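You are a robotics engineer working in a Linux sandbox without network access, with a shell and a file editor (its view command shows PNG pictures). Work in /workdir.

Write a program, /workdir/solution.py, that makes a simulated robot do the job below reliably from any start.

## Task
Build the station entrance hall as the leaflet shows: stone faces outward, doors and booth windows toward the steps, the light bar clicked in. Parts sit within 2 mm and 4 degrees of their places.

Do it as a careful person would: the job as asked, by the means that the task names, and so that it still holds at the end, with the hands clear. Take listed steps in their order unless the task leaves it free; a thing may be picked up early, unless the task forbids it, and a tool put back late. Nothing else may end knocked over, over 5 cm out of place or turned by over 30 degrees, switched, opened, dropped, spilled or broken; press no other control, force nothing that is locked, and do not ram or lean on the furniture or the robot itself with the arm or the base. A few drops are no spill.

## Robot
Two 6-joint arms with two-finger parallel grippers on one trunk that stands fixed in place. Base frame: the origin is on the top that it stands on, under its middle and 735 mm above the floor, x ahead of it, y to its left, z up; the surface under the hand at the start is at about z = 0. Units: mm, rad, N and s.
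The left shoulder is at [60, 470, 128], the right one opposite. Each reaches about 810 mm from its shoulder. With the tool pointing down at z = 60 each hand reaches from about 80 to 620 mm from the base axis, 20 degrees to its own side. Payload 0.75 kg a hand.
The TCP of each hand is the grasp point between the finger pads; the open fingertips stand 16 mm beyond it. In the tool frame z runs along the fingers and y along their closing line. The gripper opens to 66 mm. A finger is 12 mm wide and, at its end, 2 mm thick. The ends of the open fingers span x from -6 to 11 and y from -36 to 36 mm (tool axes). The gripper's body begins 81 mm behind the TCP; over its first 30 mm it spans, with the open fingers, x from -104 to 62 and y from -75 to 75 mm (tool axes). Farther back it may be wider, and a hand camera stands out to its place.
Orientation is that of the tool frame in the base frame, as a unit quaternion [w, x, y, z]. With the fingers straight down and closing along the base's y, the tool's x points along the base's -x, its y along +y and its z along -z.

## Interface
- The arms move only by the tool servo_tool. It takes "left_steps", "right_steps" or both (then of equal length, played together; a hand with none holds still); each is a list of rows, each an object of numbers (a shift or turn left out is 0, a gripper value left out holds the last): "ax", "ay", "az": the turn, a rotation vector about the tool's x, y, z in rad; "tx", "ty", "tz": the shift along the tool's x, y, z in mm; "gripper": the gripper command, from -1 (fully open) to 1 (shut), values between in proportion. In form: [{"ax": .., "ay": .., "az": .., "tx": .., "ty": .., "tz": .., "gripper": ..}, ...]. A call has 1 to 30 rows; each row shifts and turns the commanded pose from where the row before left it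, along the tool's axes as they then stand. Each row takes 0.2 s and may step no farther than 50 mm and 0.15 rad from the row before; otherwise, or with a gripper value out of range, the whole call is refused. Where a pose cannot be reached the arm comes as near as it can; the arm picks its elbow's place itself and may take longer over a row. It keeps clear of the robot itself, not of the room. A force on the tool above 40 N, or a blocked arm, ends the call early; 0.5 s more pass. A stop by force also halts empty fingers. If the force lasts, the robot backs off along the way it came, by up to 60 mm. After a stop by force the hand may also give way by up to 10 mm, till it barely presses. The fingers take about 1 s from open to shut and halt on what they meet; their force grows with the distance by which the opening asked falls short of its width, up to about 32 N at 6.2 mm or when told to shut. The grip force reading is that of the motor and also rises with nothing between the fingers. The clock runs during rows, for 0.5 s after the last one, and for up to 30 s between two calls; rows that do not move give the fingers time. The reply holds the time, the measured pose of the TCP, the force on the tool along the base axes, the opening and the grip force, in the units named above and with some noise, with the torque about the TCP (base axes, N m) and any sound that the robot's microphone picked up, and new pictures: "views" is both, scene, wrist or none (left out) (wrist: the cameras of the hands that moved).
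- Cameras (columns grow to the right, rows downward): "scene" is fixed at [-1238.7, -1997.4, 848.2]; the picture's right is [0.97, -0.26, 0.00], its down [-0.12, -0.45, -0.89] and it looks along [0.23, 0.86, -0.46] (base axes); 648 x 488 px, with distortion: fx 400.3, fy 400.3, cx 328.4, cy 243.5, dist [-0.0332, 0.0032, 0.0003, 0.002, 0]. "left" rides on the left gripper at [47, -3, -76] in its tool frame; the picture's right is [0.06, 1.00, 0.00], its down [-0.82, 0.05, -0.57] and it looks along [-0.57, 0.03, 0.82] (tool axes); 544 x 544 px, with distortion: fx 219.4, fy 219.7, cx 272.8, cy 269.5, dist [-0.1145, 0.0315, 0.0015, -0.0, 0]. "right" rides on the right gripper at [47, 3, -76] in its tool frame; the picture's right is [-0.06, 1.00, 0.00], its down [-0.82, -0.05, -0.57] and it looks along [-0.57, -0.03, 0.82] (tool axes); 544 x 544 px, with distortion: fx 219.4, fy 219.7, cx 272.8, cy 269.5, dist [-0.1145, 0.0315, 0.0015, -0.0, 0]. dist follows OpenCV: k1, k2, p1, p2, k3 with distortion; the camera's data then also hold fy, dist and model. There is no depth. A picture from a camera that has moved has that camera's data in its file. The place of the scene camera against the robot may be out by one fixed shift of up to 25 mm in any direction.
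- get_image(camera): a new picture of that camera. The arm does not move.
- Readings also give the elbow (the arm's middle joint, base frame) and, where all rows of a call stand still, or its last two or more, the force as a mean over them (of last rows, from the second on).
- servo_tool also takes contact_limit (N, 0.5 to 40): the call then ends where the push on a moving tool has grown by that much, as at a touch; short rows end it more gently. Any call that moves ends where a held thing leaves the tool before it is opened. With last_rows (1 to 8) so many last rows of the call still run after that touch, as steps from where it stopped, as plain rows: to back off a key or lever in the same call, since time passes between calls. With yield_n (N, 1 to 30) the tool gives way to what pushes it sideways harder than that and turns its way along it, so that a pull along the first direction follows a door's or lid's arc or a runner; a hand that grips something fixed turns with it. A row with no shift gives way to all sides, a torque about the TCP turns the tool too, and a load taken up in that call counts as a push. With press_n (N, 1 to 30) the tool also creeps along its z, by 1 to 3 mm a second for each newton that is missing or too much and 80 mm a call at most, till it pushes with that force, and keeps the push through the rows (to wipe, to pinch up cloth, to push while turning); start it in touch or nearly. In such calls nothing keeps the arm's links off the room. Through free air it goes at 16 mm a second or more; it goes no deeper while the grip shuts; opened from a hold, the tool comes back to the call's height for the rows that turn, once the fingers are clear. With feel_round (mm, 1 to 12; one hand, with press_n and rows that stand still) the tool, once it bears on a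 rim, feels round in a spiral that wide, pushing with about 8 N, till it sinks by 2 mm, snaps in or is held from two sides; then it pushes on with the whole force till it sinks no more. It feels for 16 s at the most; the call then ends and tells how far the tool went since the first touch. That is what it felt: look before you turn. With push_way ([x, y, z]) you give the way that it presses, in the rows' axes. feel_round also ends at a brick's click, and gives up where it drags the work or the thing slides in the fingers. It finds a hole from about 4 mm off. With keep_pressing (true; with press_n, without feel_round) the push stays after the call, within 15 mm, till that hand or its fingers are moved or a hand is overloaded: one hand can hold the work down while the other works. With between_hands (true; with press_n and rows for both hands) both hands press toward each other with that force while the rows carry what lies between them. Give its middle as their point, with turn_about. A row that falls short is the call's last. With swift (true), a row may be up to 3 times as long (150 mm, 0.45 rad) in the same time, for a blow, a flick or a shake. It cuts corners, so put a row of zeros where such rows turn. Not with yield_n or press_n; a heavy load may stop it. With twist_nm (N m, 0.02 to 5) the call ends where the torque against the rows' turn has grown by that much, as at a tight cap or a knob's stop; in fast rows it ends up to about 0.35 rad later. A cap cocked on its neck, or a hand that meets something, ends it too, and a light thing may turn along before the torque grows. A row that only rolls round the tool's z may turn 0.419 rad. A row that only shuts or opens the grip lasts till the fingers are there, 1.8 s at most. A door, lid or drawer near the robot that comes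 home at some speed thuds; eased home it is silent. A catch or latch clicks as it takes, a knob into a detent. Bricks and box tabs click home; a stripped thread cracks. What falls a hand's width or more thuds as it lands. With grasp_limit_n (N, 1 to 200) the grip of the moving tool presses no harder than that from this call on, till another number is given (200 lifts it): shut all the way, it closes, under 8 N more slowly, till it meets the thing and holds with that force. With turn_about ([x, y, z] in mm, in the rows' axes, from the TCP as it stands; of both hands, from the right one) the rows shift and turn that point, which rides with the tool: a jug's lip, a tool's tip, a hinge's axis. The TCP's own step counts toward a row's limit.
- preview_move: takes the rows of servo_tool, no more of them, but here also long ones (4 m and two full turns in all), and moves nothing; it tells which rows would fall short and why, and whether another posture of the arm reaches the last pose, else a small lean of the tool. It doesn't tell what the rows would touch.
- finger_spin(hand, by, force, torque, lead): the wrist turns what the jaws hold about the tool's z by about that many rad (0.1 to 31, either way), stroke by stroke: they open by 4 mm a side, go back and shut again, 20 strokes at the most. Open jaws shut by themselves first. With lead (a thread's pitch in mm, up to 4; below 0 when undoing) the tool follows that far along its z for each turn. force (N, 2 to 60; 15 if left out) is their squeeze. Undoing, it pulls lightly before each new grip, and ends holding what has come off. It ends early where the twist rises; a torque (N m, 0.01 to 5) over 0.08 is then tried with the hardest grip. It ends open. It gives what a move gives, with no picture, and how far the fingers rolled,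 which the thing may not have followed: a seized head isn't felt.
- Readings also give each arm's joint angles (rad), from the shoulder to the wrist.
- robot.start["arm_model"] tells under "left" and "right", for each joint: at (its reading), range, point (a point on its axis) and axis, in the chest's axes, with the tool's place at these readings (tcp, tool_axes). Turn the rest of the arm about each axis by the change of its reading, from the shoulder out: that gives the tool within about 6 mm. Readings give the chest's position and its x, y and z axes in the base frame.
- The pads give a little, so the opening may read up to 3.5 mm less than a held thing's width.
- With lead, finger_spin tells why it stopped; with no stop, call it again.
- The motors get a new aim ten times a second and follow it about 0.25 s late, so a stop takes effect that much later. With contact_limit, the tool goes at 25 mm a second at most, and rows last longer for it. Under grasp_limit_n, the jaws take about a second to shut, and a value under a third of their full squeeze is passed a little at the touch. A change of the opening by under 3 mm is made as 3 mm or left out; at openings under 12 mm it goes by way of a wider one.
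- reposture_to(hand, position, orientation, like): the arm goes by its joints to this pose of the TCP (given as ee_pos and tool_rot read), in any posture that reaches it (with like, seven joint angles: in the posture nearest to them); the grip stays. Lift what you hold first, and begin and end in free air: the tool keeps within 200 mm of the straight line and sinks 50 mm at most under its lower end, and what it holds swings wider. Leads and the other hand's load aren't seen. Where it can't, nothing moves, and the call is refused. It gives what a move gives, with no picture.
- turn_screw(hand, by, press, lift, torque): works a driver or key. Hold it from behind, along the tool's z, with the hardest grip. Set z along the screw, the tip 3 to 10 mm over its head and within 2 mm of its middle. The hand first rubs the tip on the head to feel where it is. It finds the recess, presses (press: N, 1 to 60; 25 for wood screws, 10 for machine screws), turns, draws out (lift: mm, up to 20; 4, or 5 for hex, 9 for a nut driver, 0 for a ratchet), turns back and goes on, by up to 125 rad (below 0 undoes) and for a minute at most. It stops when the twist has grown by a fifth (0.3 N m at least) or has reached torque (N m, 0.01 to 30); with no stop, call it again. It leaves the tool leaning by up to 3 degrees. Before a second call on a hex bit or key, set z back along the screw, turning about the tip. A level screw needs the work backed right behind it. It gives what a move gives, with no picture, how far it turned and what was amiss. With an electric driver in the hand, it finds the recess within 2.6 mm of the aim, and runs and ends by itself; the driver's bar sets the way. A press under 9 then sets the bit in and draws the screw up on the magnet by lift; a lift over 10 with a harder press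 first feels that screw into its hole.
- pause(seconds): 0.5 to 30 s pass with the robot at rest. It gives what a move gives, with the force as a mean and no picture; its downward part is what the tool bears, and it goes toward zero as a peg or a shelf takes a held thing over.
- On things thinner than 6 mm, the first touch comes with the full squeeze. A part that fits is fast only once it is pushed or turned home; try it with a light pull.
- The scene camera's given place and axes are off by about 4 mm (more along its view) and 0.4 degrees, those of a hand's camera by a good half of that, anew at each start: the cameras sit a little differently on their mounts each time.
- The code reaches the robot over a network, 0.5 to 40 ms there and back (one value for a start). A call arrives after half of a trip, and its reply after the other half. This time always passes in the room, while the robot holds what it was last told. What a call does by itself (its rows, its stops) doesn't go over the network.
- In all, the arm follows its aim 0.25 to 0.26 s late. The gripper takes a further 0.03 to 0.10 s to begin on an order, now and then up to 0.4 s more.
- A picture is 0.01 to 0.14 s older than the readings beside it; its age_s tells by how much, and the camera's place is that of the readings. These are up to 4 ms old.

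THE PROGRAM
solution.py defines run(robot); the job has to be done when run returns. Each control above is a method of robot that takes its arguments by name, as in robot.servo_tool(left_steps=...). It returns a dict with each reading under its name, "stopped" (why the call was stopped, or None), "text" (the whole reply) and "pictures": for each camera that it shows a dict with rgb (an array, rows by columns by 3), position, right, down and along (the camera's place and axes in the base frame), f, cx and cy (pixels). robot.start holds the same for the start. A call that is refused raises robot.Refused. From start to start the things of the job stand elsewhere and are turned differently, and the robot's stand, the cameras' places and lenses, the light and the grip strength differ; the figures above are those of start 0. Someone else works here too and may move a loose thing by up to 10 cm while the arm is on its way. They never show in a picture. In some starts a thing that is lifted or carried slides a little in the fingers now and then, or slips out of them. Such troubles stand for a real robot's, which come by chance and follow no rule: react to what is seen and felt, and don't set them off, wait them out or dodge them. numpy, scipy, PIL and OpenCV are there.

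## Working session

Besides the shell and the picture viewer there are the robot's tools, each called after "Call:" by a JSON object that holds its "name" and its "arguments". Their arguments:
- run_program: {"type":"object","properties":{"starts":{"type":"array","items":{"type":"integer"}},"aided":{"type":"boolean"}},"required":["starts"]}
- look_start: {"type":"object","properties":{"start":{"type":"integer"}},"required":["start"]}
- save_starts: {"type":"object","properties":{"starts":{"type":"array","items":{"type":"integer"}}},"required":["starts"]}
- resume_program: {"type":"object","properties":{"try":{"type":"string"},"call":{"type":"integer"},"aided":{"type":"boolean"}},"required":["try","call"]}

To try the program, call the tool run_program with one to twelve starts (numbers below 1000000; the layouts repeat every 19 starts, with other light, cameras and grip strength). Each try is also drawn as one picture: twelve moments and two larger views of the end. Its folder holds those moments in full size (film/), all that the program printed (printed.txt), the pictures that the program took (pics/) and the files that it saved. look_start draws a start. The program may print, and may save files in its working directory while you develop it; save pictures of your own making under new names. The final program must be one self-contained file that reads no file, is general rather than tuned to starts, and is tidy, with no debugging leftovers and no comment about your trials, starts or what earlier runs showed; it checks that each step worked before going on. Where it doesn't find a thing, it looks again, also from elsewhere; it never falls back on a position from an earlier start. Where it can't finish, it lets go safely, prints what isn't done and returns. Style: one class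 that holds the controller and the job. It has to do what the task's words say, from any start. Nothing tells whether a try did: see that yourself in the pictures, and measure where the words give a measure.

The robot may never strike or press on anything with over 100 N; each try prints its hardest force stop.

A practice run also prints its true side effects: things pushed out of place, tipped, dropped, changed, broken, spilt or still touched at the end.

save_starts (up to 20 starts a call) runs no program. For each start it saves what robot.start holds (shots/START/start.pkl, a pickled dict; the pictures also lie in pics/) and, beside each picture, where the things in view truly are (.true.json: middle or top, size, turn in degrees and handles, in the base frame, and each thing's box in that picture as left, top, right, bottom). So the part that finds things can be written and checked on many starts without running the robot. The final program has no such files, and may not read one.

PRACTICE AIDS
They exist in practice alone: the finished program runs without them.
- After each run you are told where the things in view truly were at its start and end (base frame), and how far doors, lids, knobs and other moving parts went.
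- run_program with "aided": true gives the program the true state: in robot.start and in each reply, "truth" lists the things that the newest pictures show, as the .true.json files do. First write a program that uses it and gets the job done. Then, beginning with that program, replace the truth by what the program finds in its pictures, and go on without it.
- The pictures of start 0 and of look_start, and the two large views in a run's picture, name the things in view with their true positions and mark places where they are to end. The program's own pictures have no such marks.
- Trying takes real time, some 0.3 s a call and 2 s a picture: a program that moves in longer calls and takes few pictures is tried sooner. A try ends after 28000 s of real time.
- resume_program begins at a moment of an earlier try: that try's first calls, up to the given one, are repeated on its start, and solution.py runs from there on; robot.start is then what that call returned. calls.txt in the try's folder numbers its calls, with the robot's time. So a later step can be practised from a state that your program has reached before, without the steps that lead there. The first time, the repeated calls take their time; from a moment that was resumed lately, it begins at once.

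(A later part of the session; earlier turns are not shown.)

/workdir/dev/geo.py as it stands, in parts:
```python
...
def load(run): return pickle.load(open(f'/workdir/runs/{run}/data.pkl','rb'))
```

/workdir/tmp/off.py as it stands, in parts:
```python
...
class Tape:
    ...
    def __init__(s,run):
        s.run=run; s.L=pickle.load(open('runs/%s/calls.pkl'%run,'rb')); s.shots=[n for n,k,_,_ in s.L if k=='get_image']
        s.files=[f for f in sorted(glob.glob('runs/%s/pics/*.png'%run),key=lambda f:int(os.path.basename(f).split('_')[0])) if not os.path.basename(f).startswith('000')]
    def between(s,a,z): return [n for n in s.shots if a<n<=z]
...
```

Call:
{"name": "run_program", "arguments": {"starts": [141,142,143,144,145,146,147,148,149,150,151,152]}}

```text
start 141: the program ran to its end; ended at 1485 s after 973 calls; force stops 0; side effects: none; picture: runs/050_start141/film.png
truly, at the start (base frame, mm): window wall middle [405.0, 35.0, 59.0], turned -90.0 degrees; door wall middle [350.0, 35.0, 59.0], turned -90.0 degrees; short side wall middle [295.0, 85.0, 59.0], turned -90.0 degrees; short side wall middle [295.0, -15.0, 59.0], turned -90.0 degrees; ticket booth middle [107.0, -132.0, 18.0], turned 67.0 degrees; column middle [235.0, 135.0, 62.0], turned -90.0 degrees; column middle [235.0, 95.0, 62.0], turned -90.0 degrees; column middle [235.0, 55.0, 62.0], turned -90.0 degrees; column middle [235.0, 15.0, 62.0], turned -90.0 degrees; column middle [235.0, -25.0, 62.0], turned -90.0 degrees; column middle [235.0, -65.0, 62.0], turned -90.0 degrees; ceiling frame middle [275.0, -435.0, 20.0], turned -90.0 degrees; gabled roof middle [430.0, -450.0, 31.0], turned -90.0 degrees; clock turret middle [165.0, 16.0, 13.0], turned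 11.0 degrees; dome middle [463.0, -334.0, 24.0], turned -80.0 degrees; light bar middle [462.0, 28.0, 13.0], turned 79.0 degrees
truly, at the end (base frame, mm): window wall middle [402.0, -200.0, 66.0], turned 90.0 degrees; door wall middle [338.0, -200.0, 66.0], turned -90.0 degrees; short side wall middle [370.0, -280.0, 66.0], turned 0.0 degrees; short side wall middle [370.0, -120.0, 66.0], turned 180.0 degrees; column middle [304.0, -120.0, 69.0], turned 90.0 degrees; column middle [304.0, -152.0, 69.0], turned 90.0 degrees; column middle [304.0, -184.0, 69.0], turned 90.0 degrees; column middle [304.0, -216.0, 69.0], turned -90.0 degrees; column middle [304.0, -248.0, 69.0], turned -90.0 degrees; column middle [304.0, -280.0, 69.0], turned 180.0 degrees; ceiling frame middle [352.0, -200.0, 127.0], turned -90.0 degrees; gabled roof middle [351.0, -200.0, 155.0], turned 90.0 degrees; clock turret middle [351.0, -200.0, 193.0], turned 180.0 degrees; dome middle [351.0, -200.0, 223.0], turned -167.0 degrees; stepped podium middle [343.0, -200.0, 15.0], turned -90.0 degrees; green project board middle [450.0, -200.0, 8.0], turned -90.0 degrees

start 142: the program ran to its end; ended at 1484 s after 971 calls; force stops 0; side effects: none; picture: runs/050_start142/film.png
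truly, at the start (base frame, mm): window wall middle [405.0, 35.0, 59.0], turned -90.0 degrees; door wall middle [350.0, 35.0, 59.0], turned -90.0 degrees; short side wall middle [295.0, 85.0, 59.0], turned -90.0 degrees; double bench middle [196.0, 52.0, 18.0], turned 21.0 degrees; short side wall middle [295.0, -15.0, 59.0], turned -90.0 degrees; ticket booth middle [159.0, -10.0, 16.0], turned -165.0 degrees; column middle [235.0, 135.0, 62.0], turned -90.0 degrees; column middle [235.0, 95.0, 62.0], turned -90.0 degrees; column middle [235.0, 55.0, 62.0], turned -90.0 degrees; column middle [235.0, 15.0, 62.0], turned -90.0 degrees; column middle [235.0, -25.0, 62.0], turned -90.0 degrees; column middle [235.0, -65.0, 62.0], turned -90.0 degrees; ceiling frame middle [275.0, -435.0, 20.0], turned -90.0 degrees; gabled roof middle [457.0, -493.0, 31.0], turned 2.0 degrees; clock turret middle [467.0, -29.0, 31.0], turned -60.0 degrees; light bar middle [184.0, -148.0, 12.0], turned 13.0 degrees
truly, at the end (base frame, mm): window wall middle [403.0, -200.0, 66.0], turned 90.0 degrees; door wall middle [338.0, -200.0, 66.0], turned -90.0 degrees; short side wall middle [370.0, -280.0, 66.0], turned 0.0 degrees; short side wall middle [370.0, -120.0, 66.0], turned 180.0 degrees; column middle [304.0, -120.0, 69.0], turned 90.0 degrees; column middle [304.0, -152.0, 69.0], turned 90.0 degrees; column middle [304.0, -184.0, 69.0], turned -90.0 degrees; column middle [304.0, -216.0, 69.0], turned -90.0 degrees; column middle [304.0, -248.0, 69.0], turned -90.0 degrees; column middle [304.0, -280.0, 69.0], turned 180.0 degrees; ceiling frame middle [352.0, -200.0, 127.0], turned -90.0 degrees; gabled roof middle [352.0, -200.0, 155.0], turned 90.0 degrees; clock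 turret middle [353.0, -200.0, 193.0], turned -90.0 degrees; dome middle [353.0, -200.0, 223.0], turned -66.0 degrees; stepped podium middle [343.0, -200.0, 15.0], turned -90.0 degrees; green project board middle [450.0, -200.0, 8.0], turned -90.0 degrees
Setback: the arm fell short.

start 143: the program ran to its end; ended at 1676 s after 1113 calls; force stops 0; side effects: none; picture: runs/050_start143/film.png
truly, at the start (base frame, mm): window wall middle [405.0, 35.0, 59.0], turned -90.0 degrees; door wall middle [350.0, 35.0, 59.0], turned -90.0 degrees; short side wall middle [295.0, 85.0, 59.0], turned -90.0 degrees; double bench middle [151.0, -40.0, 9.0], turned 2.0 degrees; short side wall middle [295.0, -15.0, 59.0], turned -90.0 degrees; ticket booth middle [117.0, 28.0, 18.0], turned -178.0 degrees; column middle [235.0, 135.0, 62.0], turned -90.0 degrees; column middle [235.0, 95.0, 62.0], turned -90.0 degrees; column middle [235.0, 55.0, 62.0], turned -90.0 degrees; column middle [235.0, 15.0, 62.0], turned -90.0 degrees; column middle [235.0, -25.0, 62.0], turned -90.0 degrees; column middle [235.0, -65.0, 62.0], turned -90.0 degrees; ceiling frame middle [275.0, -435.0, 20.0], turned -90.0 degrees; gabled roof middle [430.0, -450.0, 31.0], turned -90.0 degrees; clock turret middle [474.0, -186.0, 31.0], turned -12.0 degrees; dome middle [477.0, -255.0, 24.0], turned 31.0 degrees
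truly, at the end (base frame, mm): window wall middle [403.0, -200.0, 66.0], turned 90.0 degrees; door wall middle [338.0, -200.0, 66.0], turned -90.0 degrees; short side wall middle [370.0, -280.0, 66.0], turned 1.0 degrees; short side wall middle [369.0, -120.0, 66.0], turned -180.0 degrees; column middle [303.0, -120.0, 69.0], turned 90.0 degrees; column middle [303.0, -152.0, 69.0], turned 90.0 degrees; column middle [303.0, -184.0, 69.0], turned 90.0 degrees; column middle [304.0, -216.0, 69.0], turned -90.0 degrees; column middle [304.0, -248.0, 69.0], turned -90.0 degrees; column middle [304.0, -280.0, 69.0], turned -180.0 degrees; ceiling frame middle [352.0, -200.0, 127.0], turned -90.0 degrees; gabled roof middle [352.0, -200.0, 155.0], turned -90.0 degrees; clock turret middle [352.0, -200.0, 193.0], turned -90.0 degrees; dome middle [352.0, -200.0, 223.0], turned -29.0 degrees; stepped podium middle [343.0, -200.0, 15.0], turned -90.0 degrees; green project board middle [450.0, -200.0, 8.0], turned -90.0 degrees

start 144: the program ran to its end; ended at 1362 s after 920 calls; force stops 0; side effects: none; picture: runs/050_start144/film.png
truly, at the start (base frame, mm): window wall middle [405.0, 35.0, 59.0], turned -90.0 degrees; door wall middle [350.0, 35.0, 59.0], turned -90.0 degrees; short side wall middle [295.0, 85.0, 59.0], turned -90.0 degrees; short side wall middle [295.0, -15.0, 59.0], turned -90.0 degrees; ticket booth middle [150.0, -131.0, 18.0], turned 122.0 degrees; column middle [235.0, 135.0, 62.0], turned -90.0 degrees; column middle [235.0, 95.0, 62.0], turned -90.0 degrees; column middle [235.0, 55.0, 62.0], turned -90.0 degrees; column middle [235.0, 15.0, 62.0], turned -90.0 degrees; column middle [235.0, -25.0,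 62.0], turned -90.0 degrees; column middle [235.0, -65.0, 62.0], turned -90.0 degrees; ceiling frame middle [275.0, -435.0, 20.0], turned -90.0 degrees; gabled roof middle [430.0, -450.0, 31.0], turned -90.0 degrees; clock turret middle [475.0, -50.0, 31.0], turned 176.0 degrees; dome middle [449.0, -331.0, 24.0], turned 57.0 degrees; light bar middle [458.0, -200.0, 13.0], turned -90.0 degrees
truly, at the end (base frame, mm): window wall middle [402.0, -199.0, 66.0], turned 90.0 degrees; door wall middle [338.0, -200.0, 66.0], turned -90.0 degrees; short side wall middle [370.0, -280.0, 66.0], turned 0.0 degrees; short side wall middle [370.0, -119.0, 66.0], turned -180.0 degrees; column middle [303.0, -119.0, 69.0], turned 89.0 degrees; column middle [303.0, -151.0, 69.0], turned 90.0 degrees; column middle [303.0, -183.0, 69.0], turned 90.0 degrees; column middle [304.0, -216.0, 69.0], turned -90.0 degrees; column middle [304.0, -247.0, 69.0], turned -90.0 degrees; column middle [303.0, -279.0, 69.0], turned -180.0 degrees; ceiling frame middle [352.0, -199.0, 127.0], turned -90.0 degrees; gabled roof middle [352.0, -199.0, 155.0], turned -90.0 degrees; clock turret middle [352.0, -199.0, 193.0], turned -180.0 degrees; dome middle [352.0, -198.0, 223.0], turned -99.0 degrees; stepped podium middle [343.0, -200.0, 15.0], turned -90.0 degrees; green project board middle [450.0, -200.0, 8.0], turned -90.0 degrees

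start 145: the program ran to its end; ended at 1637 s after 1068 calls; force stops 0; side effects: none; picture: runs/050_start145/film.png
truly, at the start (base frame, mm): window wall middle [405.0, 35.0, 59.0], turned -90.0 degrees; door wall middle [350.0, 35.0, 59.0], turned -90.0 degrees; short side wall middle [295.0, 85.0, 59.0], turned -90.0 degrees; double bench middle [283.0, 176.0, 18.0], turned 7.0 degrees; short side wall middle [295.0, -15.0, 59.0], turned -90.0 degrees; double bench middle [418.0, -356.0, 18.0], turned -171.0 degrees; ticket booth middle [199.0, -63.0, 27.0], turned -76.0 degrees; column middle [235.0, 135.0, 62.0], turned -90.0 degrees; column middle [235.0, 95.0, 62.0], turned -90.0 degrees; column middle [235.0, 55.0, 62.0], turned -90.0 degrees; column middle [235.0, 15.0, 62.0], turned -90.0 degrees; column middle [235.0, -25.0, 62.0], turned -90.0 degrees; column middle [235.0, -65.0, 62.0], turned -90.0 degrees; ceiling frame middle [275.0, -435.0, 20.0], turned -90.0 degrees; gabled roof middle [477.0, -533.0, 31.0], turned 160.0 degrees; clock turret middle [397.0, 160.0, 31.0], turned 3.0 degrees
truly, at the end (base frame, mm): window wall middle [401.0, -200.0, 66.0], turned 90.0 degrees; door wall middle [337.0, -200.0, 66.0], turned -90.0 degrees; short side wall middle [370.0, -280.0, 66.0], turned 0.0 degrees; short side wall middle [369.0, -120.0, 66.0], turned -180.0 degrees; column middle [303.0, -120.0, 69.0], turned 90.0 degrees; column middle [303.0, -152.0, 69.0], turned 90.0 degrees; column middle [303.0, -184.0, 69.0], turned 90.0 degrees; column middle [303.0, -216.0, 69.0], turned -90.0 degrees; column middle [303.0, -248.0, 69.0], turned -90.0 degrees; column middle [303.0, -280.0, 69.0], turned -180.0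 degrees; ceiling frame middle [352.0, -201.0, 127.0], turned -90.0 degrees; gabled roof middle [351.0, -200.0, 155.0], turned -90.0 degrees; clock turret middle [351.0, -201.0, 193.0], turned -90.0 degrees; dome middle [351.0, -201.0, 223.0], turned -32.0 degrees; stepped podium middle [342.0, -200.0, 15.0], turned -90.0 degrees; green project board middle [450.0, -200.0, 8.0], turned -90.0 degrees

start 146: the program ran to its end; ended at 1541 s after 1262 calls; force stops 0; side effects: none; picture: runs/050_start146/film.png
truly, at the start (base frame, mm): window wall middle [405.0, -65.0, 59.0], turned -90.0 degrees; door wall middle [350.0, -65.0, 59.0], turned -90.0 degrees; short side wall middle [295.0, -15.0, 59.0], turned -90.0 degrees; double bench middle [153.0, -215.0, 9.0], turned 119.0 degrees; short side wall middle [295.0, -115.0, 59.0], turned -90.0 degrees; double bench middle [178.0, -330.0, 14.0], turned 50.0 degrees; ticket booth middle [161.0, -280.0, 18.0], turned -56.0 degrees; column middle [235.0, 35.0, 62.0], turned -90.0 degrees; column middle [235.0, -5.0, 62.0], turned -90.0 degrees; column middle [235.0, -45.0, 62.0], turned -90.0 degrees; column middle [235.0, -85.0, 62.0], turned -90.0 degrees; column middle [235.0, -125.0, 62.0], turned -90.0 degrees; column middle [235.0, -165.0, 62.0], turned -90.0 degrees; ceiling frame middle [275.0, -535.0, 20.0], turned -90.0 degrees; gabled roof middle [430.0, -550.0, 31.0], turned -90.0 degrees; clock turret middle [313.0, 121.0, 22.0], turned 66.0 degrees
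truly, at the end (base frame, mm): window wall middle [402.0, -299.0, 66.0], turned 90.0 degrees; door wall middle [338.0, -299.0, 66.0], turned -90.0 degrees; short side wall middle [369.0, -380.0, 66.0], turned 0.0 degrees; short side wall middle [369.0, -220.0, 66.0], turned -180.0 degrees; column middle [303.0, -220.0, 69.0], turned 180.0 degrees; column middle [303.0, -251.0, 69.0], turned -90.0 degrees; column middle [303.0, -283.0, 69.0], turned -90.0 degrees; column middle [303.0, -315.0, 69.0], turned -90.0 degrees; column middle [303.0, -347.0, 69.0], turned -90.0 degrees; column middle [303.0, -379.0, 69.0], turned 180.0 degrees; ceiling frame middle [352.0, -299.0, 127.0], turned -90.0 degrees; gabled roof middle [352.0, -299.0, 155.0], turned -90.0 degrees; clock turret middle [352.0, -299.0, 193.0], turned 0.0 degrees; dome middle [352.0, -299.0, 223.0], turned -83.0 degrees; stepped podium middle [342.0, -300.0, 15.0], turned -90.0 degrees; green project board middle [450.0, -300.0, 8.0], turned -90.0 degrees

start 147: the program ran to its end; ended at 1676 s after 1110 calls; force stops 2, the hardest at 51 N; side effects: none; picture: runs/050_start147/film.png
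truly, at the start (base frame, mm): window wall middle [405.0, -65.0, 59.0], turned -90.0 degrees; door wall middle [350.0, -65.0, 59.0], turned -90.0 degrees; short side wall middle [295.0, -15.0, 59.0], turned -90.0 degrees; short side wall middle [295.0, -115.0, 59.0], turned -90.0 degrees; double bench middle [385.0, -430.0, 18.0], turned -19.0 degrees; ticket booth middle [162.0, -306.0, 18.0], turned -130.0 degrees; column middle [235.0, 35.0, 62.0], turned -90.0 degrees; column middle [235.0, -5.0, 62.0], turned -90.0 degrees; column middle [235.0, -45.0, 62.0], turned -90.0 degrees; column middle [235.0, -85.0, 62.0], turned -90.0 degrees; column middle [235.0, -125.0, 62.0], turned -90.0 degrees; column middle [235.0, -165.0, 62.0], turned -90.0 degrees; ceiling frame middle [275.0, -535.0, 20.0], turned -90.0 degrees; gabled roof middle [428.0, -578.0, 31.0], turned 94.0 degrees; clock turret middle [322.0, 106.0, 13.0], turned 81.0 degrees; dome middle [450.0, -404.0, 24.0], turned 128.0 degrees
truly, at the end (base frame, mm): window wall middle [401.0, -299.0, 66.0], turned 90.0 degrees; door wall middle [337.0, -300.0, 66.0], turned -90.0 degrees; short side wall middle [370.0, -380.0, 66.0], turned 0.0 degrees; short side wall middle [369.0, -220.0, 66.0], turned -180.0 degrees; column middle [303.0, -220.0, 69.0], turned -180.0 degrees; column middle [303.0, -252.0, 69.0], turned -90.0 degrees; column middle [303.0, -284.0, 69.0], turned -90.0 degrees; column middle [303.0, -316.0, 69.0], turned -90.0 degrees; column middle [303.0, -348.0, 69.0], turned -90.0 degrees; column middle [303.0, -380.0, 69.0], turned -180.0 degrees; ceiling frame middle [351.0, -300.0, 127.0], turned -90.0 degrees; gabled roof middle [351.0, -300.0, 155.0], turned -90.0 degrees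; clock turret middle [351.0, -300.0, 193.0], turned 180.0 degrees; dome middle [350.0, -300.0, 223.0], turned -49.0 degrees; stepped podium middle [342.0, -300.0, 15.0], turned -90.0 degrees; green project board middle [450.0, -300.0, 8.0], turned -90.0 degrees
Setback: the fingers did not get hold of the light bar.
Setback: the light bar does not sit well in the fingers.
Setback: the arm was stopped on its way: stopped in row 5 (right hand): the held thing left the tool; the commanded pose is now the measured one.
Setback: the arm was stopped on its way: stopped in row 5 (right hand): the held thing left the tool; the commanded pose is now the measured one.

start 148: the program ran to its end; ended at 1719 s after 1156 calls; force stops 0; side effects: none; picture: runs/050_start148/film.png
truly, at the start (base frame, mm): window wall middle [405.0, -65.0, 59.0], turned -90.0 degrees; door wall middle [350.0, -65.0, 59.0], turned -90.0 degrees; short side wall middle [295.0, -15.0, 59.0], turned -90.0 degrees; short side wall middle [295.0, -115.0, 59.0], turned -90.0 degrees; ticket booth middle [146.0, -249.0, 18.0], turned -76.0 degrees; column middle [235.0, 35.0, 62.0], turned -90.0 degrees; column middle [235.0, -5.0, 62.0], turned -90.0 degrees; column middle [235.0, -45.0, 62.0], turned -90.0 degrees; column middle [235.0, -85.0, 62.0], turned -90.0 degrees; column middle [235.0, -125.0, 62.0], turned -90.0 degrees; column middle [235.0, -165.0, 62.0], turned -90.0 degrees; ceiling frame middle [247.0, -516.0, 20.0], turned -107.0 degrees; gabled roof middle [430.0, -550.0, 31.0], turned -90.0 degrees; clock turret middle [444.0, -112.0, 31.0], turned 25.0 degrees; dome middle [475.0, -412.0, 24.0], turned -90.0 degrees; light bar middle [458.0, -300.0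, 13.0], turned -90.0 degrees
truly, at the end (base frame, mm): window wall middle [402.0, -300.0, 66.0], turned 90.0 degrees; door wall middle [338.0, -300.0, 66.0], turned -90.0 degrees; short side wall middle [370.0, -380.0, 66.0], turned 0.0 degrees; short side wall middle [370.0, -220.0, 66.0], turned -180.0 degrees; column middle [303.0, -220.0, 69.0], turned 0.0 degrees; column middle [303.0, -252.0, 69.0], turned -90.0 degrees; column middle [303.0, -284.0, 69.0], turned -90.0 degrees; column middle [303.0, -316.0, 69.0], turned -90.0 degrees; column middle [303.0, -348.0, 69.0], turned -90.0 degrees; column middle [303.0, -380.0, 69.0], turned -180.0 degrees; ceiling frame middle [352.0, -300.0, 127.0], turned -90.0 degrees; gabled roof middle [351.0, -300.0, 155.0], turned -90.0 degrees; clock turret middle [352.0, -300.0, 193.0], turned 90.0 degrees; dome middle [352.0, -300.0, 223.0], turned 3.0 degrees; stepped podium middle [343.0, -300.0, 15.0], turned -90.0 degrees; green project board middle [450.0, -300.0, 8.0], turned -90.0 degrees

start 149: the program ran to its end; ended at 1599 s after 1048 calls; force stops 0; side effects: none; picture: runs/050_start149/film.png
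truly, at the start (base frame, mm): window wall middle [405.0, 35.0, 59.0], turned -90.0 degrees; door wall middle [350.0, 35.0, 59.0], turned -90.0 degrees; short side wall middle [295.0, 85.0, 59.0], turned -90.0 degrees; double bench middle [66.0, 107.0, 9.0], turned 58.0 degrees; short side wall middle [295.0, -15.0, 59.0], turned -90.0 degrees; double bench middle [181.0, -413.0, 15.0], turned 0.0 degrees; ticket booth middle [129.0, -177.0, 18.0], turned 51.0 degrees; column middle [235.0, 135.0, 62.0], turned -90.0 degrees; column middle [235.0, 95.0, 62.0], turned -90.0 degrees; column middle [235.0, 55.0, 62.0], turned -90.0 degrees; column middle [235.0, 15.0, 62.0], turned -90.0 degrees; column middle [235.0, -25.0, 62.0], turned -90.0 degrees; column middle [235.0, -65.0, 62.0], turned -90.0 degrees; ceiling frame middle [275.0, -435.0, 20.0], turned -90.0 degrees; gabled roof middle [430.0, -450.0, 31.0], turned -90.0 degrees; clock turret middle [285.0, -72.0, 31.0], turned -81.0 degrees
truly, at the end (base frame, mm): window wall middle [402.0, -200.0, 66.0], turned 90.0 degrees; door wall middle [338.0, -200.0, 66.0], turned -90.0 degrees; short side wall middle [370.0, -280.0, 66.0], turned 0.0 degrees; short side wall middle [370.0, -120.0, 66.0], turned 179.0 degrees; column middle [303.0, -120.0, 69.0], turned 89.0 degrees; column middle [303.0, -152.0, 69.0], turned 90.0 degrees; column middle [303.0, -184.0, 69.0], turned 90.0 degrees; column middle [303.0, -216.0, 69.0], turned -90.0 degrees; column middle [303.0, -248.0, 69.0], turned -90.0 degrees; column middle [303.0, -280.0, 69.0], turned 179.0 degrees; ceiling frame middle [352.0, -200.0, 127.0], turned -90.0 degrees; gabled roof middle [352.0, -200.0, 155.0], turned 90.0 degrees; clock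 turret middle [352.0, -201.0, 193.0], turned 90.0 degrees; dome middle [352.0, -201.0, 223.0], turned -134.0 degrees; stepped podium middle [343.0, -200.0, 15.0], turned -90.0 degrees; green project board middle [450.0, -200.0, 8.0], turned -90.0 degrees
Setback: the booth has not stayed in its place.

start 150: the program ran to its end; ended at 1611 s after 1086 calls; force stops 0; side effects: none; picture: runs/050_start150/film.png
truly, at the start (base frame, mm): window wall middle [405.0, 35.0, 59.0], turned -90.0 degrees; door wall middle [350.0, 35.0, 59.0], turned -90.0 degrees; short side wall middle [295.0, 85.0, 59.0], turned -90.0 degrees; short side wall middle [295.0, -15.0, 59.0], turned -90.0 degrees; double bench middle [103.0, -359.0, 9.0], turned -26.0 degrees; ticket booth middle [448.0, 41.0, 27.0], turned -40.0 degrees; column middle [235.0, 135.0, 62.0], turned -90.0 degrees; column middle [235.0, 95.0, 62.0], turned -90.0 degrees; column middle [235.0, 55.0, 62.0], turned -90.0 degrees; column middle [235.0, 15.0, 62.0], turned -90.0 degrees; column middle [235.0, -25.0, 62.0], turned -90.0 degrees; column middle [235.0, -65.0, 62.0], turned -90.0 degrees; ceiling frame middle [275.0, -435.0, 20.0], turned -90.0 degrees; gabled roof middle [456.0, -531.0, 31.0], turned 155.0 degrees; clock turret middle [366.0, 173.0, 31.0], turned 158.0 degrees; dome middle [231.0, -314.0, 24.0], turned -10.0 degrees
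truly, at the end (base frame, mm): window wall middle [402.0, -200.0, 66.0], turned 90.0 degrees; door wall middle [338.0, -200.0, 66.0], turned -90.0 degrees; short side wall middle [370.0, -280.0, 66.0], turned 0.0 degrees; short side wall middle [370.0, -120.0, 66.0], turned 180.0 degrees; column middle [303.0, -120.0, 69.0], turned 90.0 degrees; column middle [303.0, -152.0, 69.0], turned 90.0 degrees; column middle [304.0, -184.0, 69.0], turned -90.0 degrees; column middle [303.0, -216.0, 69.0], turned -90.0 degrees; column middle [303.0, -248.0, 69.0], turned -90.0 degrees; column middle [303.0, -280.0, 69.0], turned 180.0 degrees; ceiling frame middle [352.0, -200.0, 127.0], turned -90.0 degrees; gabled roof middle [352.0, -200.0, 155.0], turned -90.0 degrees; clock turret middle [352.0, -200.0, 193.0], turned -180.0 degrees; dome middle [352.0, -200.0, 223.0], turned -2.0 degrees; stepped podium middle [343.0, -200.0, 15.0], turned -90.0 degrees; green project board middle [450.0, -200.0, 8.0], turned -90.0 degrees
Setback: the arm fell short.
Setback: the dome is no longer where it was.
Setback: the dome is no longer where it was.

start 151: the program ran to its end; ended at 1437 s after 973 calls; force stops 0; side effects: none; picture: runs/050_start151/film.png
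truly, at the start (base frame, mm): window wall middle [405.0, 35.0, 59.0], turned -90.0 degrees; door wall middle [350.0, 35.0, 59.0], turned -90.0 degrees; short side wall middle [295.0, 85.0, 59.0], turned -90.0 degrees; short side wall middle [295.0, -15.0, 59.0], turned -90.0 degrees; double bench middle [97.0, -328.0, 9.0], turned 103.0 degrees; ticket booth middle [105.0, -74.0, 18.0], turned -54.0 degrees; column middle [235.0, 135.0, 62.0], turned -90.0 degrees; column middle [235.0, 95.0, 62.0], turned -90.0 degrees; column middle [235.0, 55.0, 62.0], turned -90.0 degrees; column middle [235.0, 15.0, 62.0], turned -90.0 degrees; column middle [235.0, -25.0, 62.0], turned -90.0 degrees; column middle [235.0, -65.0, 62.0], turned -90.0 degrees; ceiling frame middle [275.0, -435.0, 20.0], turned -90.0 degrees; gabled roof middle [430.0, -450.0, 31.0], turned -90.0 degrees; clock turret middle [459.0, -76.0, 31.0], turned -180.0 degrees; dome middle [386.0, -330.0, 24.0], turned -174.0 degrees
truly, at the end (base frame, mm): window wall middle [401.0, -200.0, 66.0], turned 90.0 degrees; door wall middle [337.0, -200.0, 66.0], turned -90.0 degrees; short side wall middle [370.0, -280.0, 66.0], turned 0.0 degrees; short side wall middle [370.0, -120.0, 66.0], turned 180.0 degrees; column middle [303.0, -120.0, 69.0], turned 90.0 degrees; column middle [303.0, -153.0, 69.0], turned 90.0 degrees; column middle [303.0, -184.0, 69.0], turned 90.0 degrees; column middle [303.0, -216.0, 69.0], turned -90.0 degrees; column middle [303.0, -248.0, 69.0], turned -90.0 degrees; column middle [303.0, -281.0, 69.0], turned -180.0 degrees; ceiling frame middle [351.0, -201.0, 127.0], turned -90.0 degrees; gabled roof middle [351.0, -201.0, 155.0], turned 90.0 degrees; clock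 turret middle [351.0, -201.0, 193.0], turned 0.0 degrees; dome middle [351.0, -201.0, 223.0], turned -155.0 degrees; stepped podium middle [342.0, -200.0, 15.0], turned -90.0 degrees; green project board middle [450.0, -200.0, 8.0], turned -90.0 degrees

start 152: the program ran to its end; ended at 1697 s after 1106 calls; force stops 0; side effects: none; picture: runs/050_start152/film.png
truly, at the start (base frame, mm): window wall middle [405.0, 35.0, 59.0], turned -90.0 degrees; door wall middle [350.0, 35.0, 59.0], turned -90.0 degrees; short side wall middle [295.0, 85.0, 59.0], turned -90.0 degrees; short side wall middle [295.0, -15.0, 59.0], turned -90.0 degrees; double bench middle [218.0, -311.0, 18.0], turned 143.0 degrees; ticket booth middle [229.0, -152.0, 27.0], turned 142.0 degrees; column middle [235.0, 135.0, 62.0], turned -90.0 degrees; column middle [235.0, 95.0, 62.0], turned -90.0 degrees; column middle [235.0, 55.0, 62.0], turned -90.0 degrees; column middle [235.0, 15.0, 62.0], turned -90.0 degrees; column middle [235.0, -25.0, 62.0], turned -90.0 degrees; column middle [235.0, -65.0, 62.0], turned -90.0 degrees; ceiling frame middle [275.0, -435.0, 20.0], turned -90.0 degrees; gabled roof middle [430.0, -450.0, 31.0], turned -90.0 degrees; clock turret middle [469.0, -153.0, 31.0], turned 145.0 degrees; dome middle [475.0, -312.0, 24.0], turned -90.0 degrees
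truly, at the end (base frame, mm): window wall middle [403.0, -199.0, 66.0], turned 90.0 degrees; door wall middle [338.0, -200.0, 66.0], turned -89.0 degrees; short side wall middle [371.0, -279.0, 66.0], turned 1.0 degrees; short side wall middle [370.0, -119.0, 66.0], turned -180.0 degrees; column middle [305.0, -280.0, 69.0], turned -180.0 degrees; column middle [304.0, -120.0, 69.0], turned 90.0 degrees; column middle [304.0, -152.0, 69.0], turned 90.0 degrees; column middle [304.0, -184.0, 69.0], turned -90.0 degrees; column middle [304.0, -216.0, 69.0], turned -90.0 degrees; column middle [304.0, -248.0, 69.0], turned -90.0 degrees; ceiling frame middle [353.0, -199.0, 127.0], turned -90.0 degrees; gabled roof middle [353.0, -199.0, 155.0], turned 90.0 degrees; clock turret middle [354.0, -199.0, 193.0], turned -179.0 degrees; dome middle [354.0, -199.0, 223.0], turned -138.0 degrees; stepped podium middle [343.0, -199.0, 15.0], turned -90.0 degrees; green project board middle [450.0, -200.0, 8.0], turned -90.0 degrees
```

```bash
cd /workdir && ls runs/050_start147 && head -30 runs/050_start147/calls.txt | cut -c1-200; cat tmp/ids.py; cat tmp/seq.py; grep -n "stopped\|left the" runs/050_start147/calls.txt | cut -c1-250
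```

```text
calls.txt
film
film.png
pics
printed.txt
solution.py
1 0.1 s preview_move
2 3.0 s servo_tool
3 3.1 s preview_move
4 5.0 s servo_tool
5 5.0 s get_image
6 6.4 s preview_move
7 7.6 s servo_tool
8 7.7 s preview_move
9 9.6 s servo_tool
10 9.7 s get_image
11 10.5 s preview_move
12 13.5 s servo_tool
13 13.5 s get_image
14 14.6 s preview_move
15 17.1 s servo_tool
16 17.2 s get_image
17 17.4 s preview_move
18 19.6 s servo_tool
19 19.6 s get_image
20 19.8 s preview_move
21 23.7 s servo_tool
22 23.8 s get_image
23 23.9 s preview_move
24 27.5 s servo_tool
25 27.5 s get_image
26 27.7 s preview_move
27 30.8 s servo_tool
28 30.8 s get_image
29 31.0 s preview_move
30 34.5 s servo_tool
"""ids.py RUN cols scale ids... (whole upper part of the pictures)"""
import sys,glob,cv2,numpy as np
run,cols,s=sys.argv[1],int(sys.argv[2]),float(sys.argv[3]); ims=[]
for i in sys.argv[4:]:
    f=glob.glob('/workdir/runs/%s/pics/%03d_*.png'%(run,int(i)))[0]; im=cv2.imread(f)[40:340,122:422][::-1,::-1]; im=cv2.resize(im,None,fx=s,fy=s,interpolation=cv2.INTER_CUBIC)
    cv2.putText(im,f.split('/')[-1][:-4],(2,14),0,.5,(0,255,255),1); ims.append(im)
ims+=[ims[0]*0]*(-len(ims)%cols)
cv2.imwrite('/workdir/tmp/m.png',np.vstack([np.hstack(ims[k:k+cols]) for k in range(0,len(ims),cols)]))
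"""seq.py RUN side first last n [x y z half]: crops around a world point (by the given camera data)"""
import sys,glob,os,json,cv2,numpy as np
sys.path.insert(0,'/workdir/dev')
run,side,a,z,n=sys.argv[1],sys.argv[2],*map(int,sys.argv[3:6])
p=np.array(list(map(float,sys.argv[6:9]))) if len(sys.argv)>6 else np.array([352,-200,60.]); half=float(sys.argv[9]) if len(sys.argv)>9 else 150
F=sorted(glob.glob(f'/workdir/runs/{run}/pics/*{side}*.png'),key=lambda f:int(os.path.basename(f).split('_')[0]))
F=[f for f in F if a<=int(os.path.basename(f).split('_')[0])<=z and 'scene' not in f]
out=[]
for f in F:
    j=json.load(open(f[:-3]+'json')); R=np.c_[j['right'],j['down'],j['along']]; P=(p-j['position'])@R
    if P[2]<30: continue
    r=(P[0]**2+P[1]**2)/P[2]**2; g=1-.1145*r+.0315*r*r; u=219.4*P[:2]/P[2]*g+[272.8,269.5]
    if not(20<u[0]<524 and 10<u[1]<380): continue
    out.append((f,u,min(max(half*219/np.linalg.norm(P),30),250)))
if len(out)>n: out=[out[int(i)] for i in np.linspace(0,len(out)-1,n)]
cols=6 if len(out)>12 else 4 if len(out)>6 else 3; S=1280//cols; ims=[]
for f,u,h in out:
    im=cv2.imread(f); s=S/2/h; im=cv2.warpAffine(im,np.array([[-s,0,S/2+s*u[0]],[0,-s,S/2+s*u[1]]]),(S,S),flags=cv2.INTER_CUBIC)
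    cv2.putText(im,os.path.basename(f)[:-4],(2,14),0,.5,(0,255,255),1); ims.append(im)
ims+=[ims[0]*0]*(-len(ims)%cols)
cv2.imwrite('/workdir/tmp/m.png',np.vstack([np.hstack(ims[k:k+cols]) for k in range(0,len(ims),cols)]))
```

View /workdir/runs/050_start147/film.png

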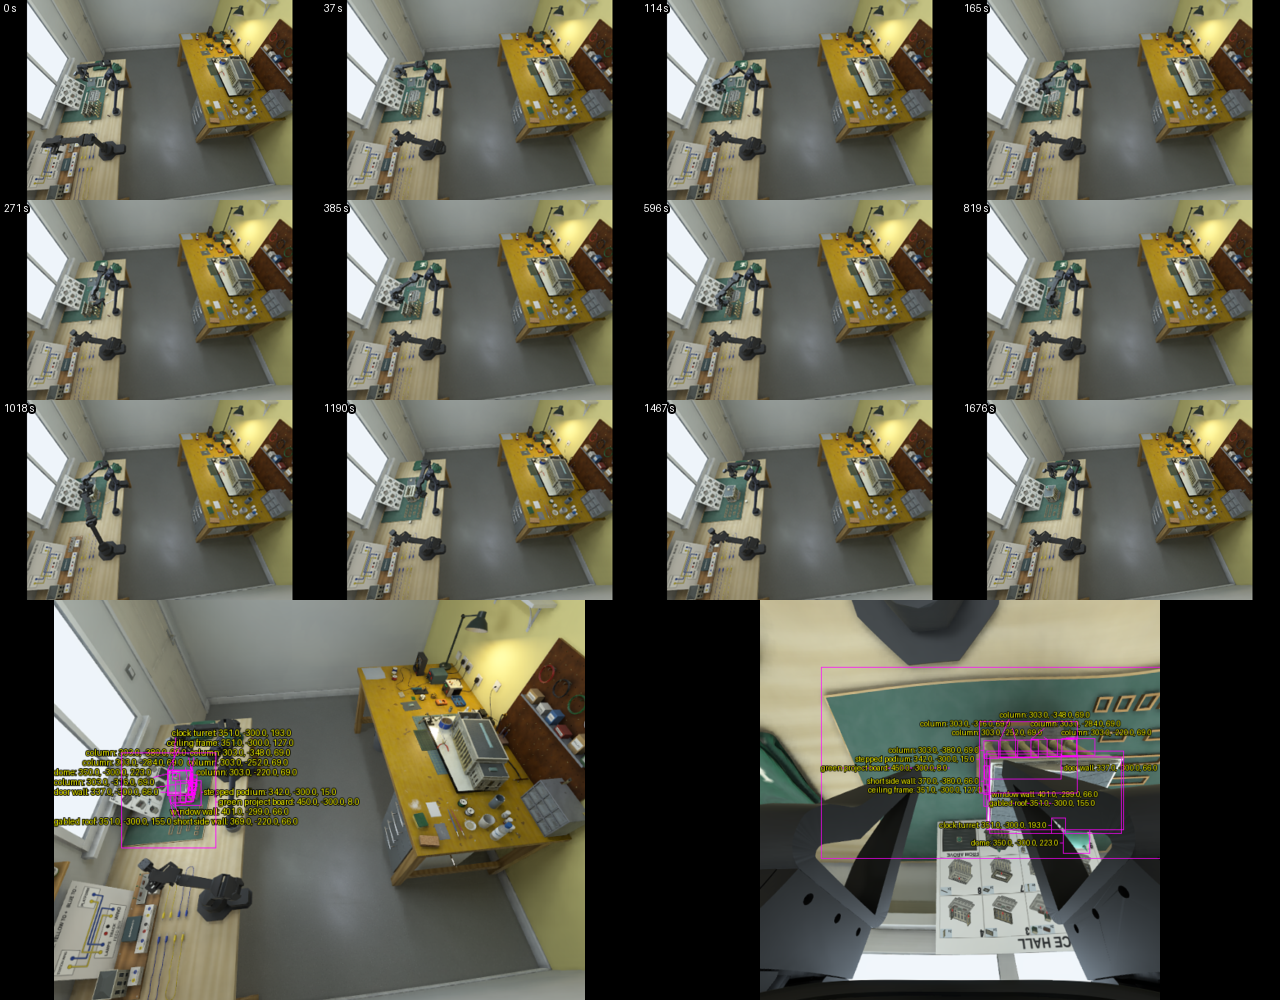

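```bash
cd /workdir && cat > tmp/inner.py <<'E'
"""inner.py RUN booth|bar: one crop per start"""
import sys,glob,os,json,cv2,numpy as np
ims=[]; mode=sys.argv[2]
for d in sorted(glob.glob('/workdir/runs/%s_start*'%sys.argv[1]),key=lambda d:int(d.split('start')[-1])):
    n=int(d.split('start')[-1]); y=-200-100*(n%19 in(13,14,15))
    F={int(os.path.basename(f).split('_')[0]):f for f in glob.glob(d+'/pics/*.png') if 'scene' not in f}; J={i:json.load(open(f[:-3]+'json')) for i,f in F.items()}
    def tcp(j): return np.array(j['position'])+np.c_[j['right'],j['down'],j['along']]@[0,-4.8,89]
    pairs=[i for i in sorted(F) if 'right' in F[i] and 'left' in F.get(i+1,'')]
    if mode=='booth': C=[i+1 for i in pairs if tcp(J[i])[2]>95 and np.hypot(*(tcp(J[i])[:2]-(402,y)))<40 and i>150]; C=[c for c in C if sum(c<=k<=c+14 for k in C)>=3]; p=np.array([378,y,35.]); half=85
    else:
        top=[i for i in pairs if tcp(J[i])[2]>185]; C=[i for i in pairs if top and i<top[0]-12][::-1]; p=np.array([365,y,126.]); half=110
    if not C: continue
    j=J[C[0]]; R=np.c_[j['right'],j['down'],j['along']]; P=(p-j['position'])@R
    r=(P[0]**2+P[1]**2)/P[2]**2; g=1-.1145*r+.0315*r*r; u=219.4*P[:2]/P[2]*g+[272.8,269.5]; h=min(half*219/np.linalg.norm(P),260); S=320; s=S/2/h
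    im=cv2.warpAffine(cv2.imread(F[C[0]]),np.array([[-s,0,S/2+s*u[0]],[0,-s,S/2+s*u[1]]]),(S,S),flags=cv2.INTER_CUBIC)
    if mode=='booth': im=np.ascontiguousarray(im[::-1,::-1])
    cv2.putText(im,'%d: %d'%(n,C[0]),(2,14),0,.5,(0,255,255),1); ims.append(im)
ims+=[ims[0]*0]*(-len(ims)%4)
cv2.imwrite('/workdir/tmp/m%s.png'%mode,np.vstack([np.hstack(ims[k:k+4]) for k in range(0,len(ims),4)]))
E
python tmp/inner.py 050 booth; python tmp/inner.py 050 bar
```

```text
(no output)
```

View /workdir/tmp/mbooth.png

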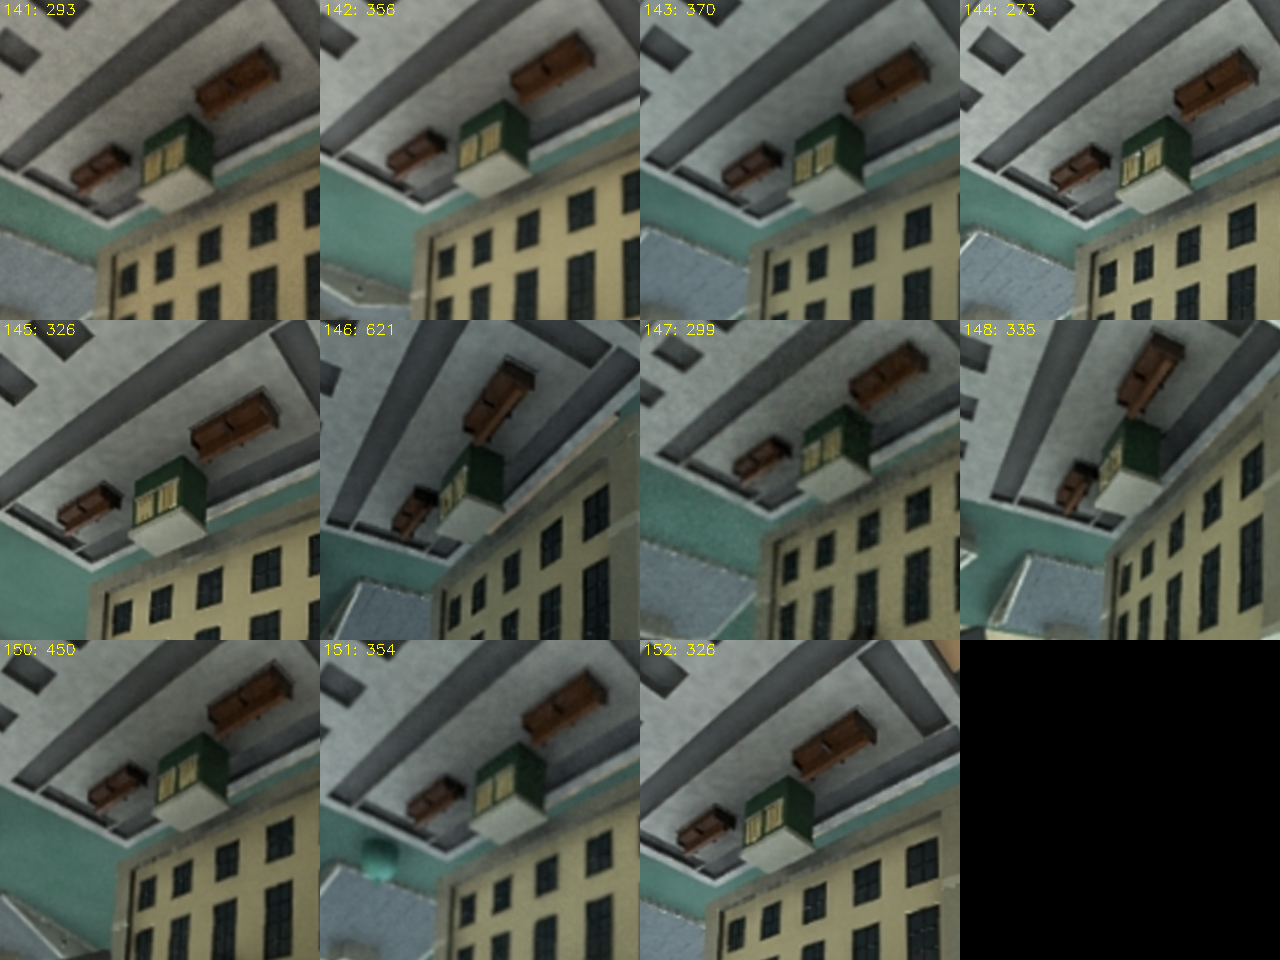

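View /workdir/tmp/mbar.png

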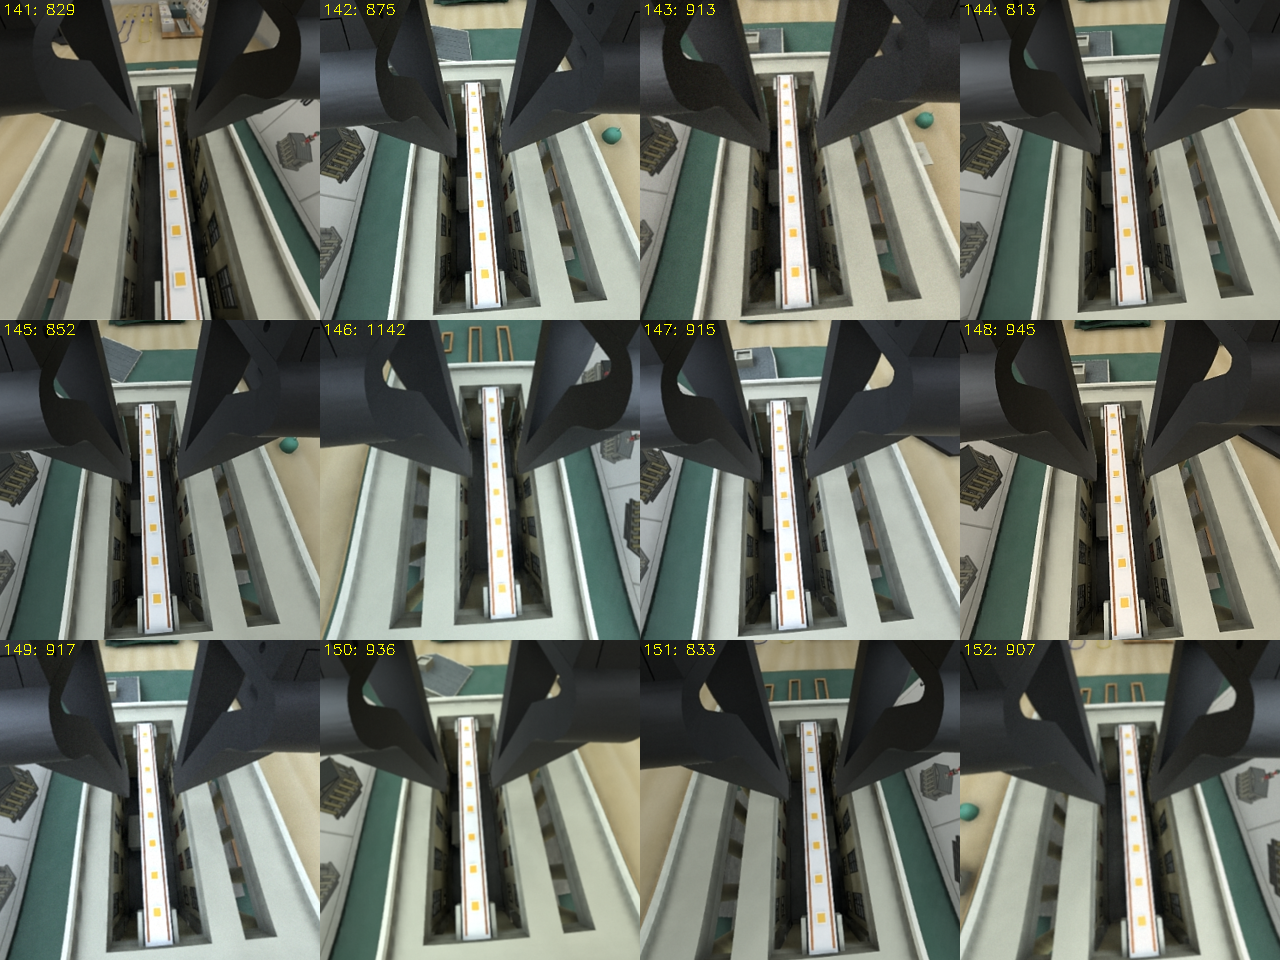

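```bash
cd /workdir && python tmp/seq.py 050_start149 left 230 430 12 378 -200 35 70; cp tmp/m.png tmp/m2.png; ls runs/050_start147/pics | grep png | sed 's/.png//' | awk -F_ '$1>740' | sort -n | tr '\n' ' ' | sed 's/_right/r/g; s/_left/l/g'
```

```text
744r 752r 753l 756r 757l 765r 766l 770r 771l 778r 781r 786r 790r 803r 804l 807r 808l 820r 821l 824r 825l 827r 828l 830r 831l 845r 846l 849r 850l 852r 853l 862r 871r 874r 877r 881r 891r 892l 895r 896l 906r 907l 909r 910l 915r 916l 923r 926r 930r 934r 943r 946r 950r 953r 962r 966r 970r 974r 984r 985l 988r 989l 992r 993l 999r 1000l 1002r 1003l 1005r 1006l 1011r 1012l 1017r 1018l 1026l 1029l 1035l 1040l 1047l 1060r 1063r 1068r 1071r 1080r 1081l 1084r 1085l 1091r 1092l 1094r 1095l 1099r 1100l 1107r 1111r 1116r 1120r 1129r 1130l 1133r 1134l 1140r 1141l 1145r 1146l 1155l 1158l 1163r 1166r 1169r 
```

View /workdir/tmp/m2.png

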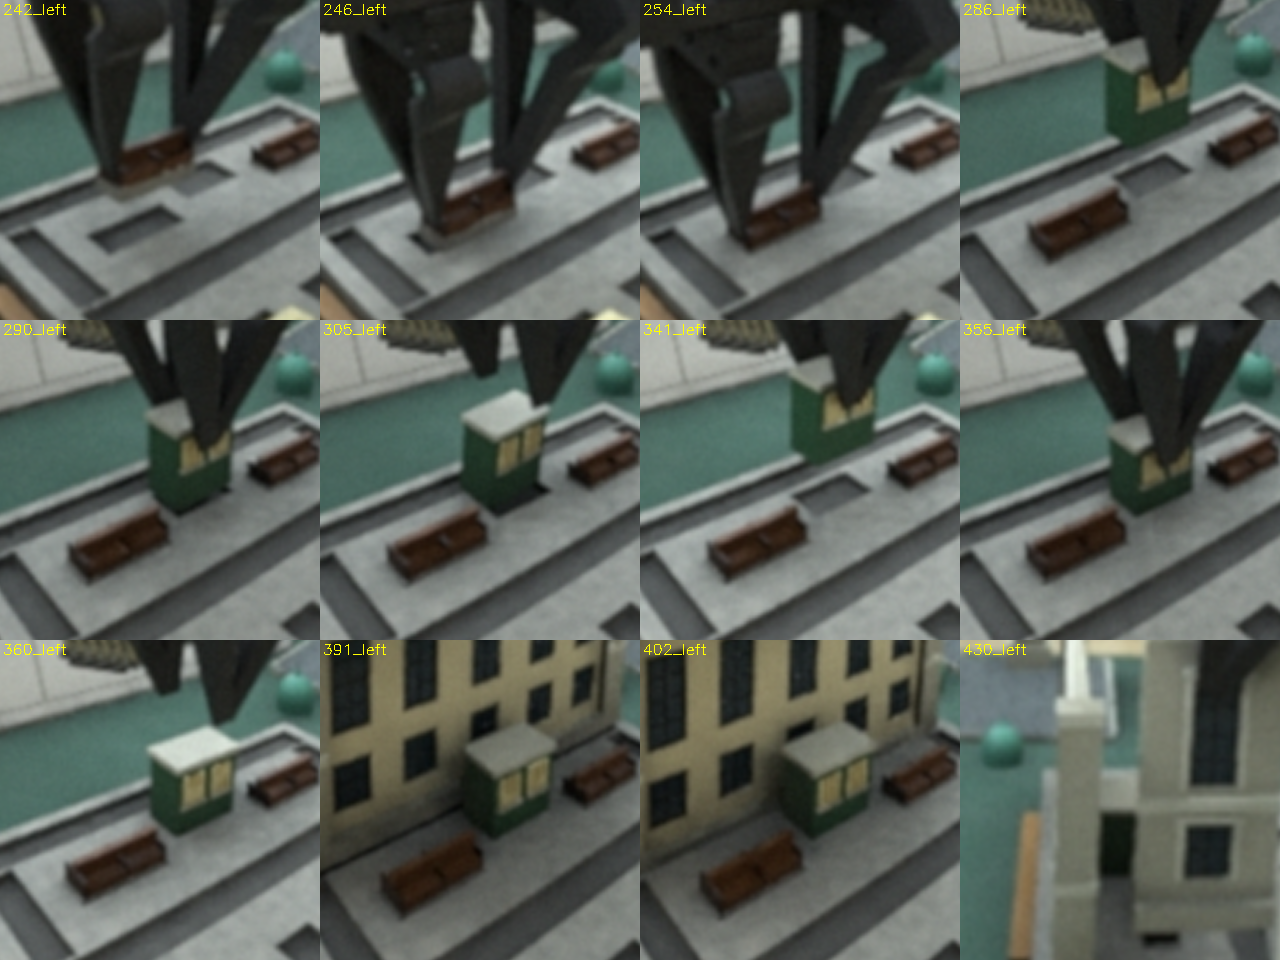

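```bash
cd /workdir && python tmp/seq.py 050_start147 left 800 917 12 371 -300 135 100; cp tmp/m.png tmp/m2.png; python tmp/ids.py 050_start147 5 0.85 790 807 820 824 830 845 849 862 930 934 943 950 953 962 974; sed -n 745,815p runs/050_start147/calls.txt | tr '\n' ';' | sed 's/servo_tool/S/g; s/get_image/I/g; s/preview_move/P/g'
```

```text
745 1072.1 s P;746 1078.5 s S;747 1078.9 s P;748 1085.4 s S;749 1086.7 s S;750 1086.8 s I;751 1086.8 s I;752 1089.9 s S;753 1090.9 s S;754 1090.9 s I;755 1090.9 s I;756 1094.0 s S;757 1095.1 s S;758 1096.3 s S;759 1097.4 s S;760 1098.5 s S;761 1099.7 s S;762 1100.8 s S;763 1101.9 s S;764 1103.0 s S;765 1104.2 s S;766 1105.1 s S;767 1105.1 s I;768 1105.2 s I;769 1108.8 s P;770 1113.1 s S;771 1113.2 s I;772 1113.2 s I;773 1120.0 s S;774 1120.0 s I;775 1120.0 s I;776 1124.4 s S;777 1124.4 s I;778 1124.5 s I;779 1128.7 s S;780 1129.7 s S;781 1130.6 s S;782 1131.7 s S;783 1132.8 s S;784 1134.0 s S;785 1135.1 s S;786 1136.2 s S;787 1137.4 s S;788 1138.5 s S;789 1139.6 s S;790 1140.5 s S;791 1140.6 s I;792 1140.6 s I;793 1144.0 s P;794 1148.1 s S;795 1148.2 s I;796 1148.2 s I;797 1154.1 s S;798 1154.1 s I;799 1154.2 s I;800 1158.8 s S;801 1158.9 s P;802 1165.4 s S;803 1166.2 s S;804 1166.2 s P;805 1171.0 s S;806 1171.8 s P;807 1177.5 s S;808 1177.5 s I;809 1179.7 s S;810 1181.3 s S;811 1182.0 s S;812 1183.0 s S;813 1184.3 s S;814 1184.4 s P;815 1189.6 s S;
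```

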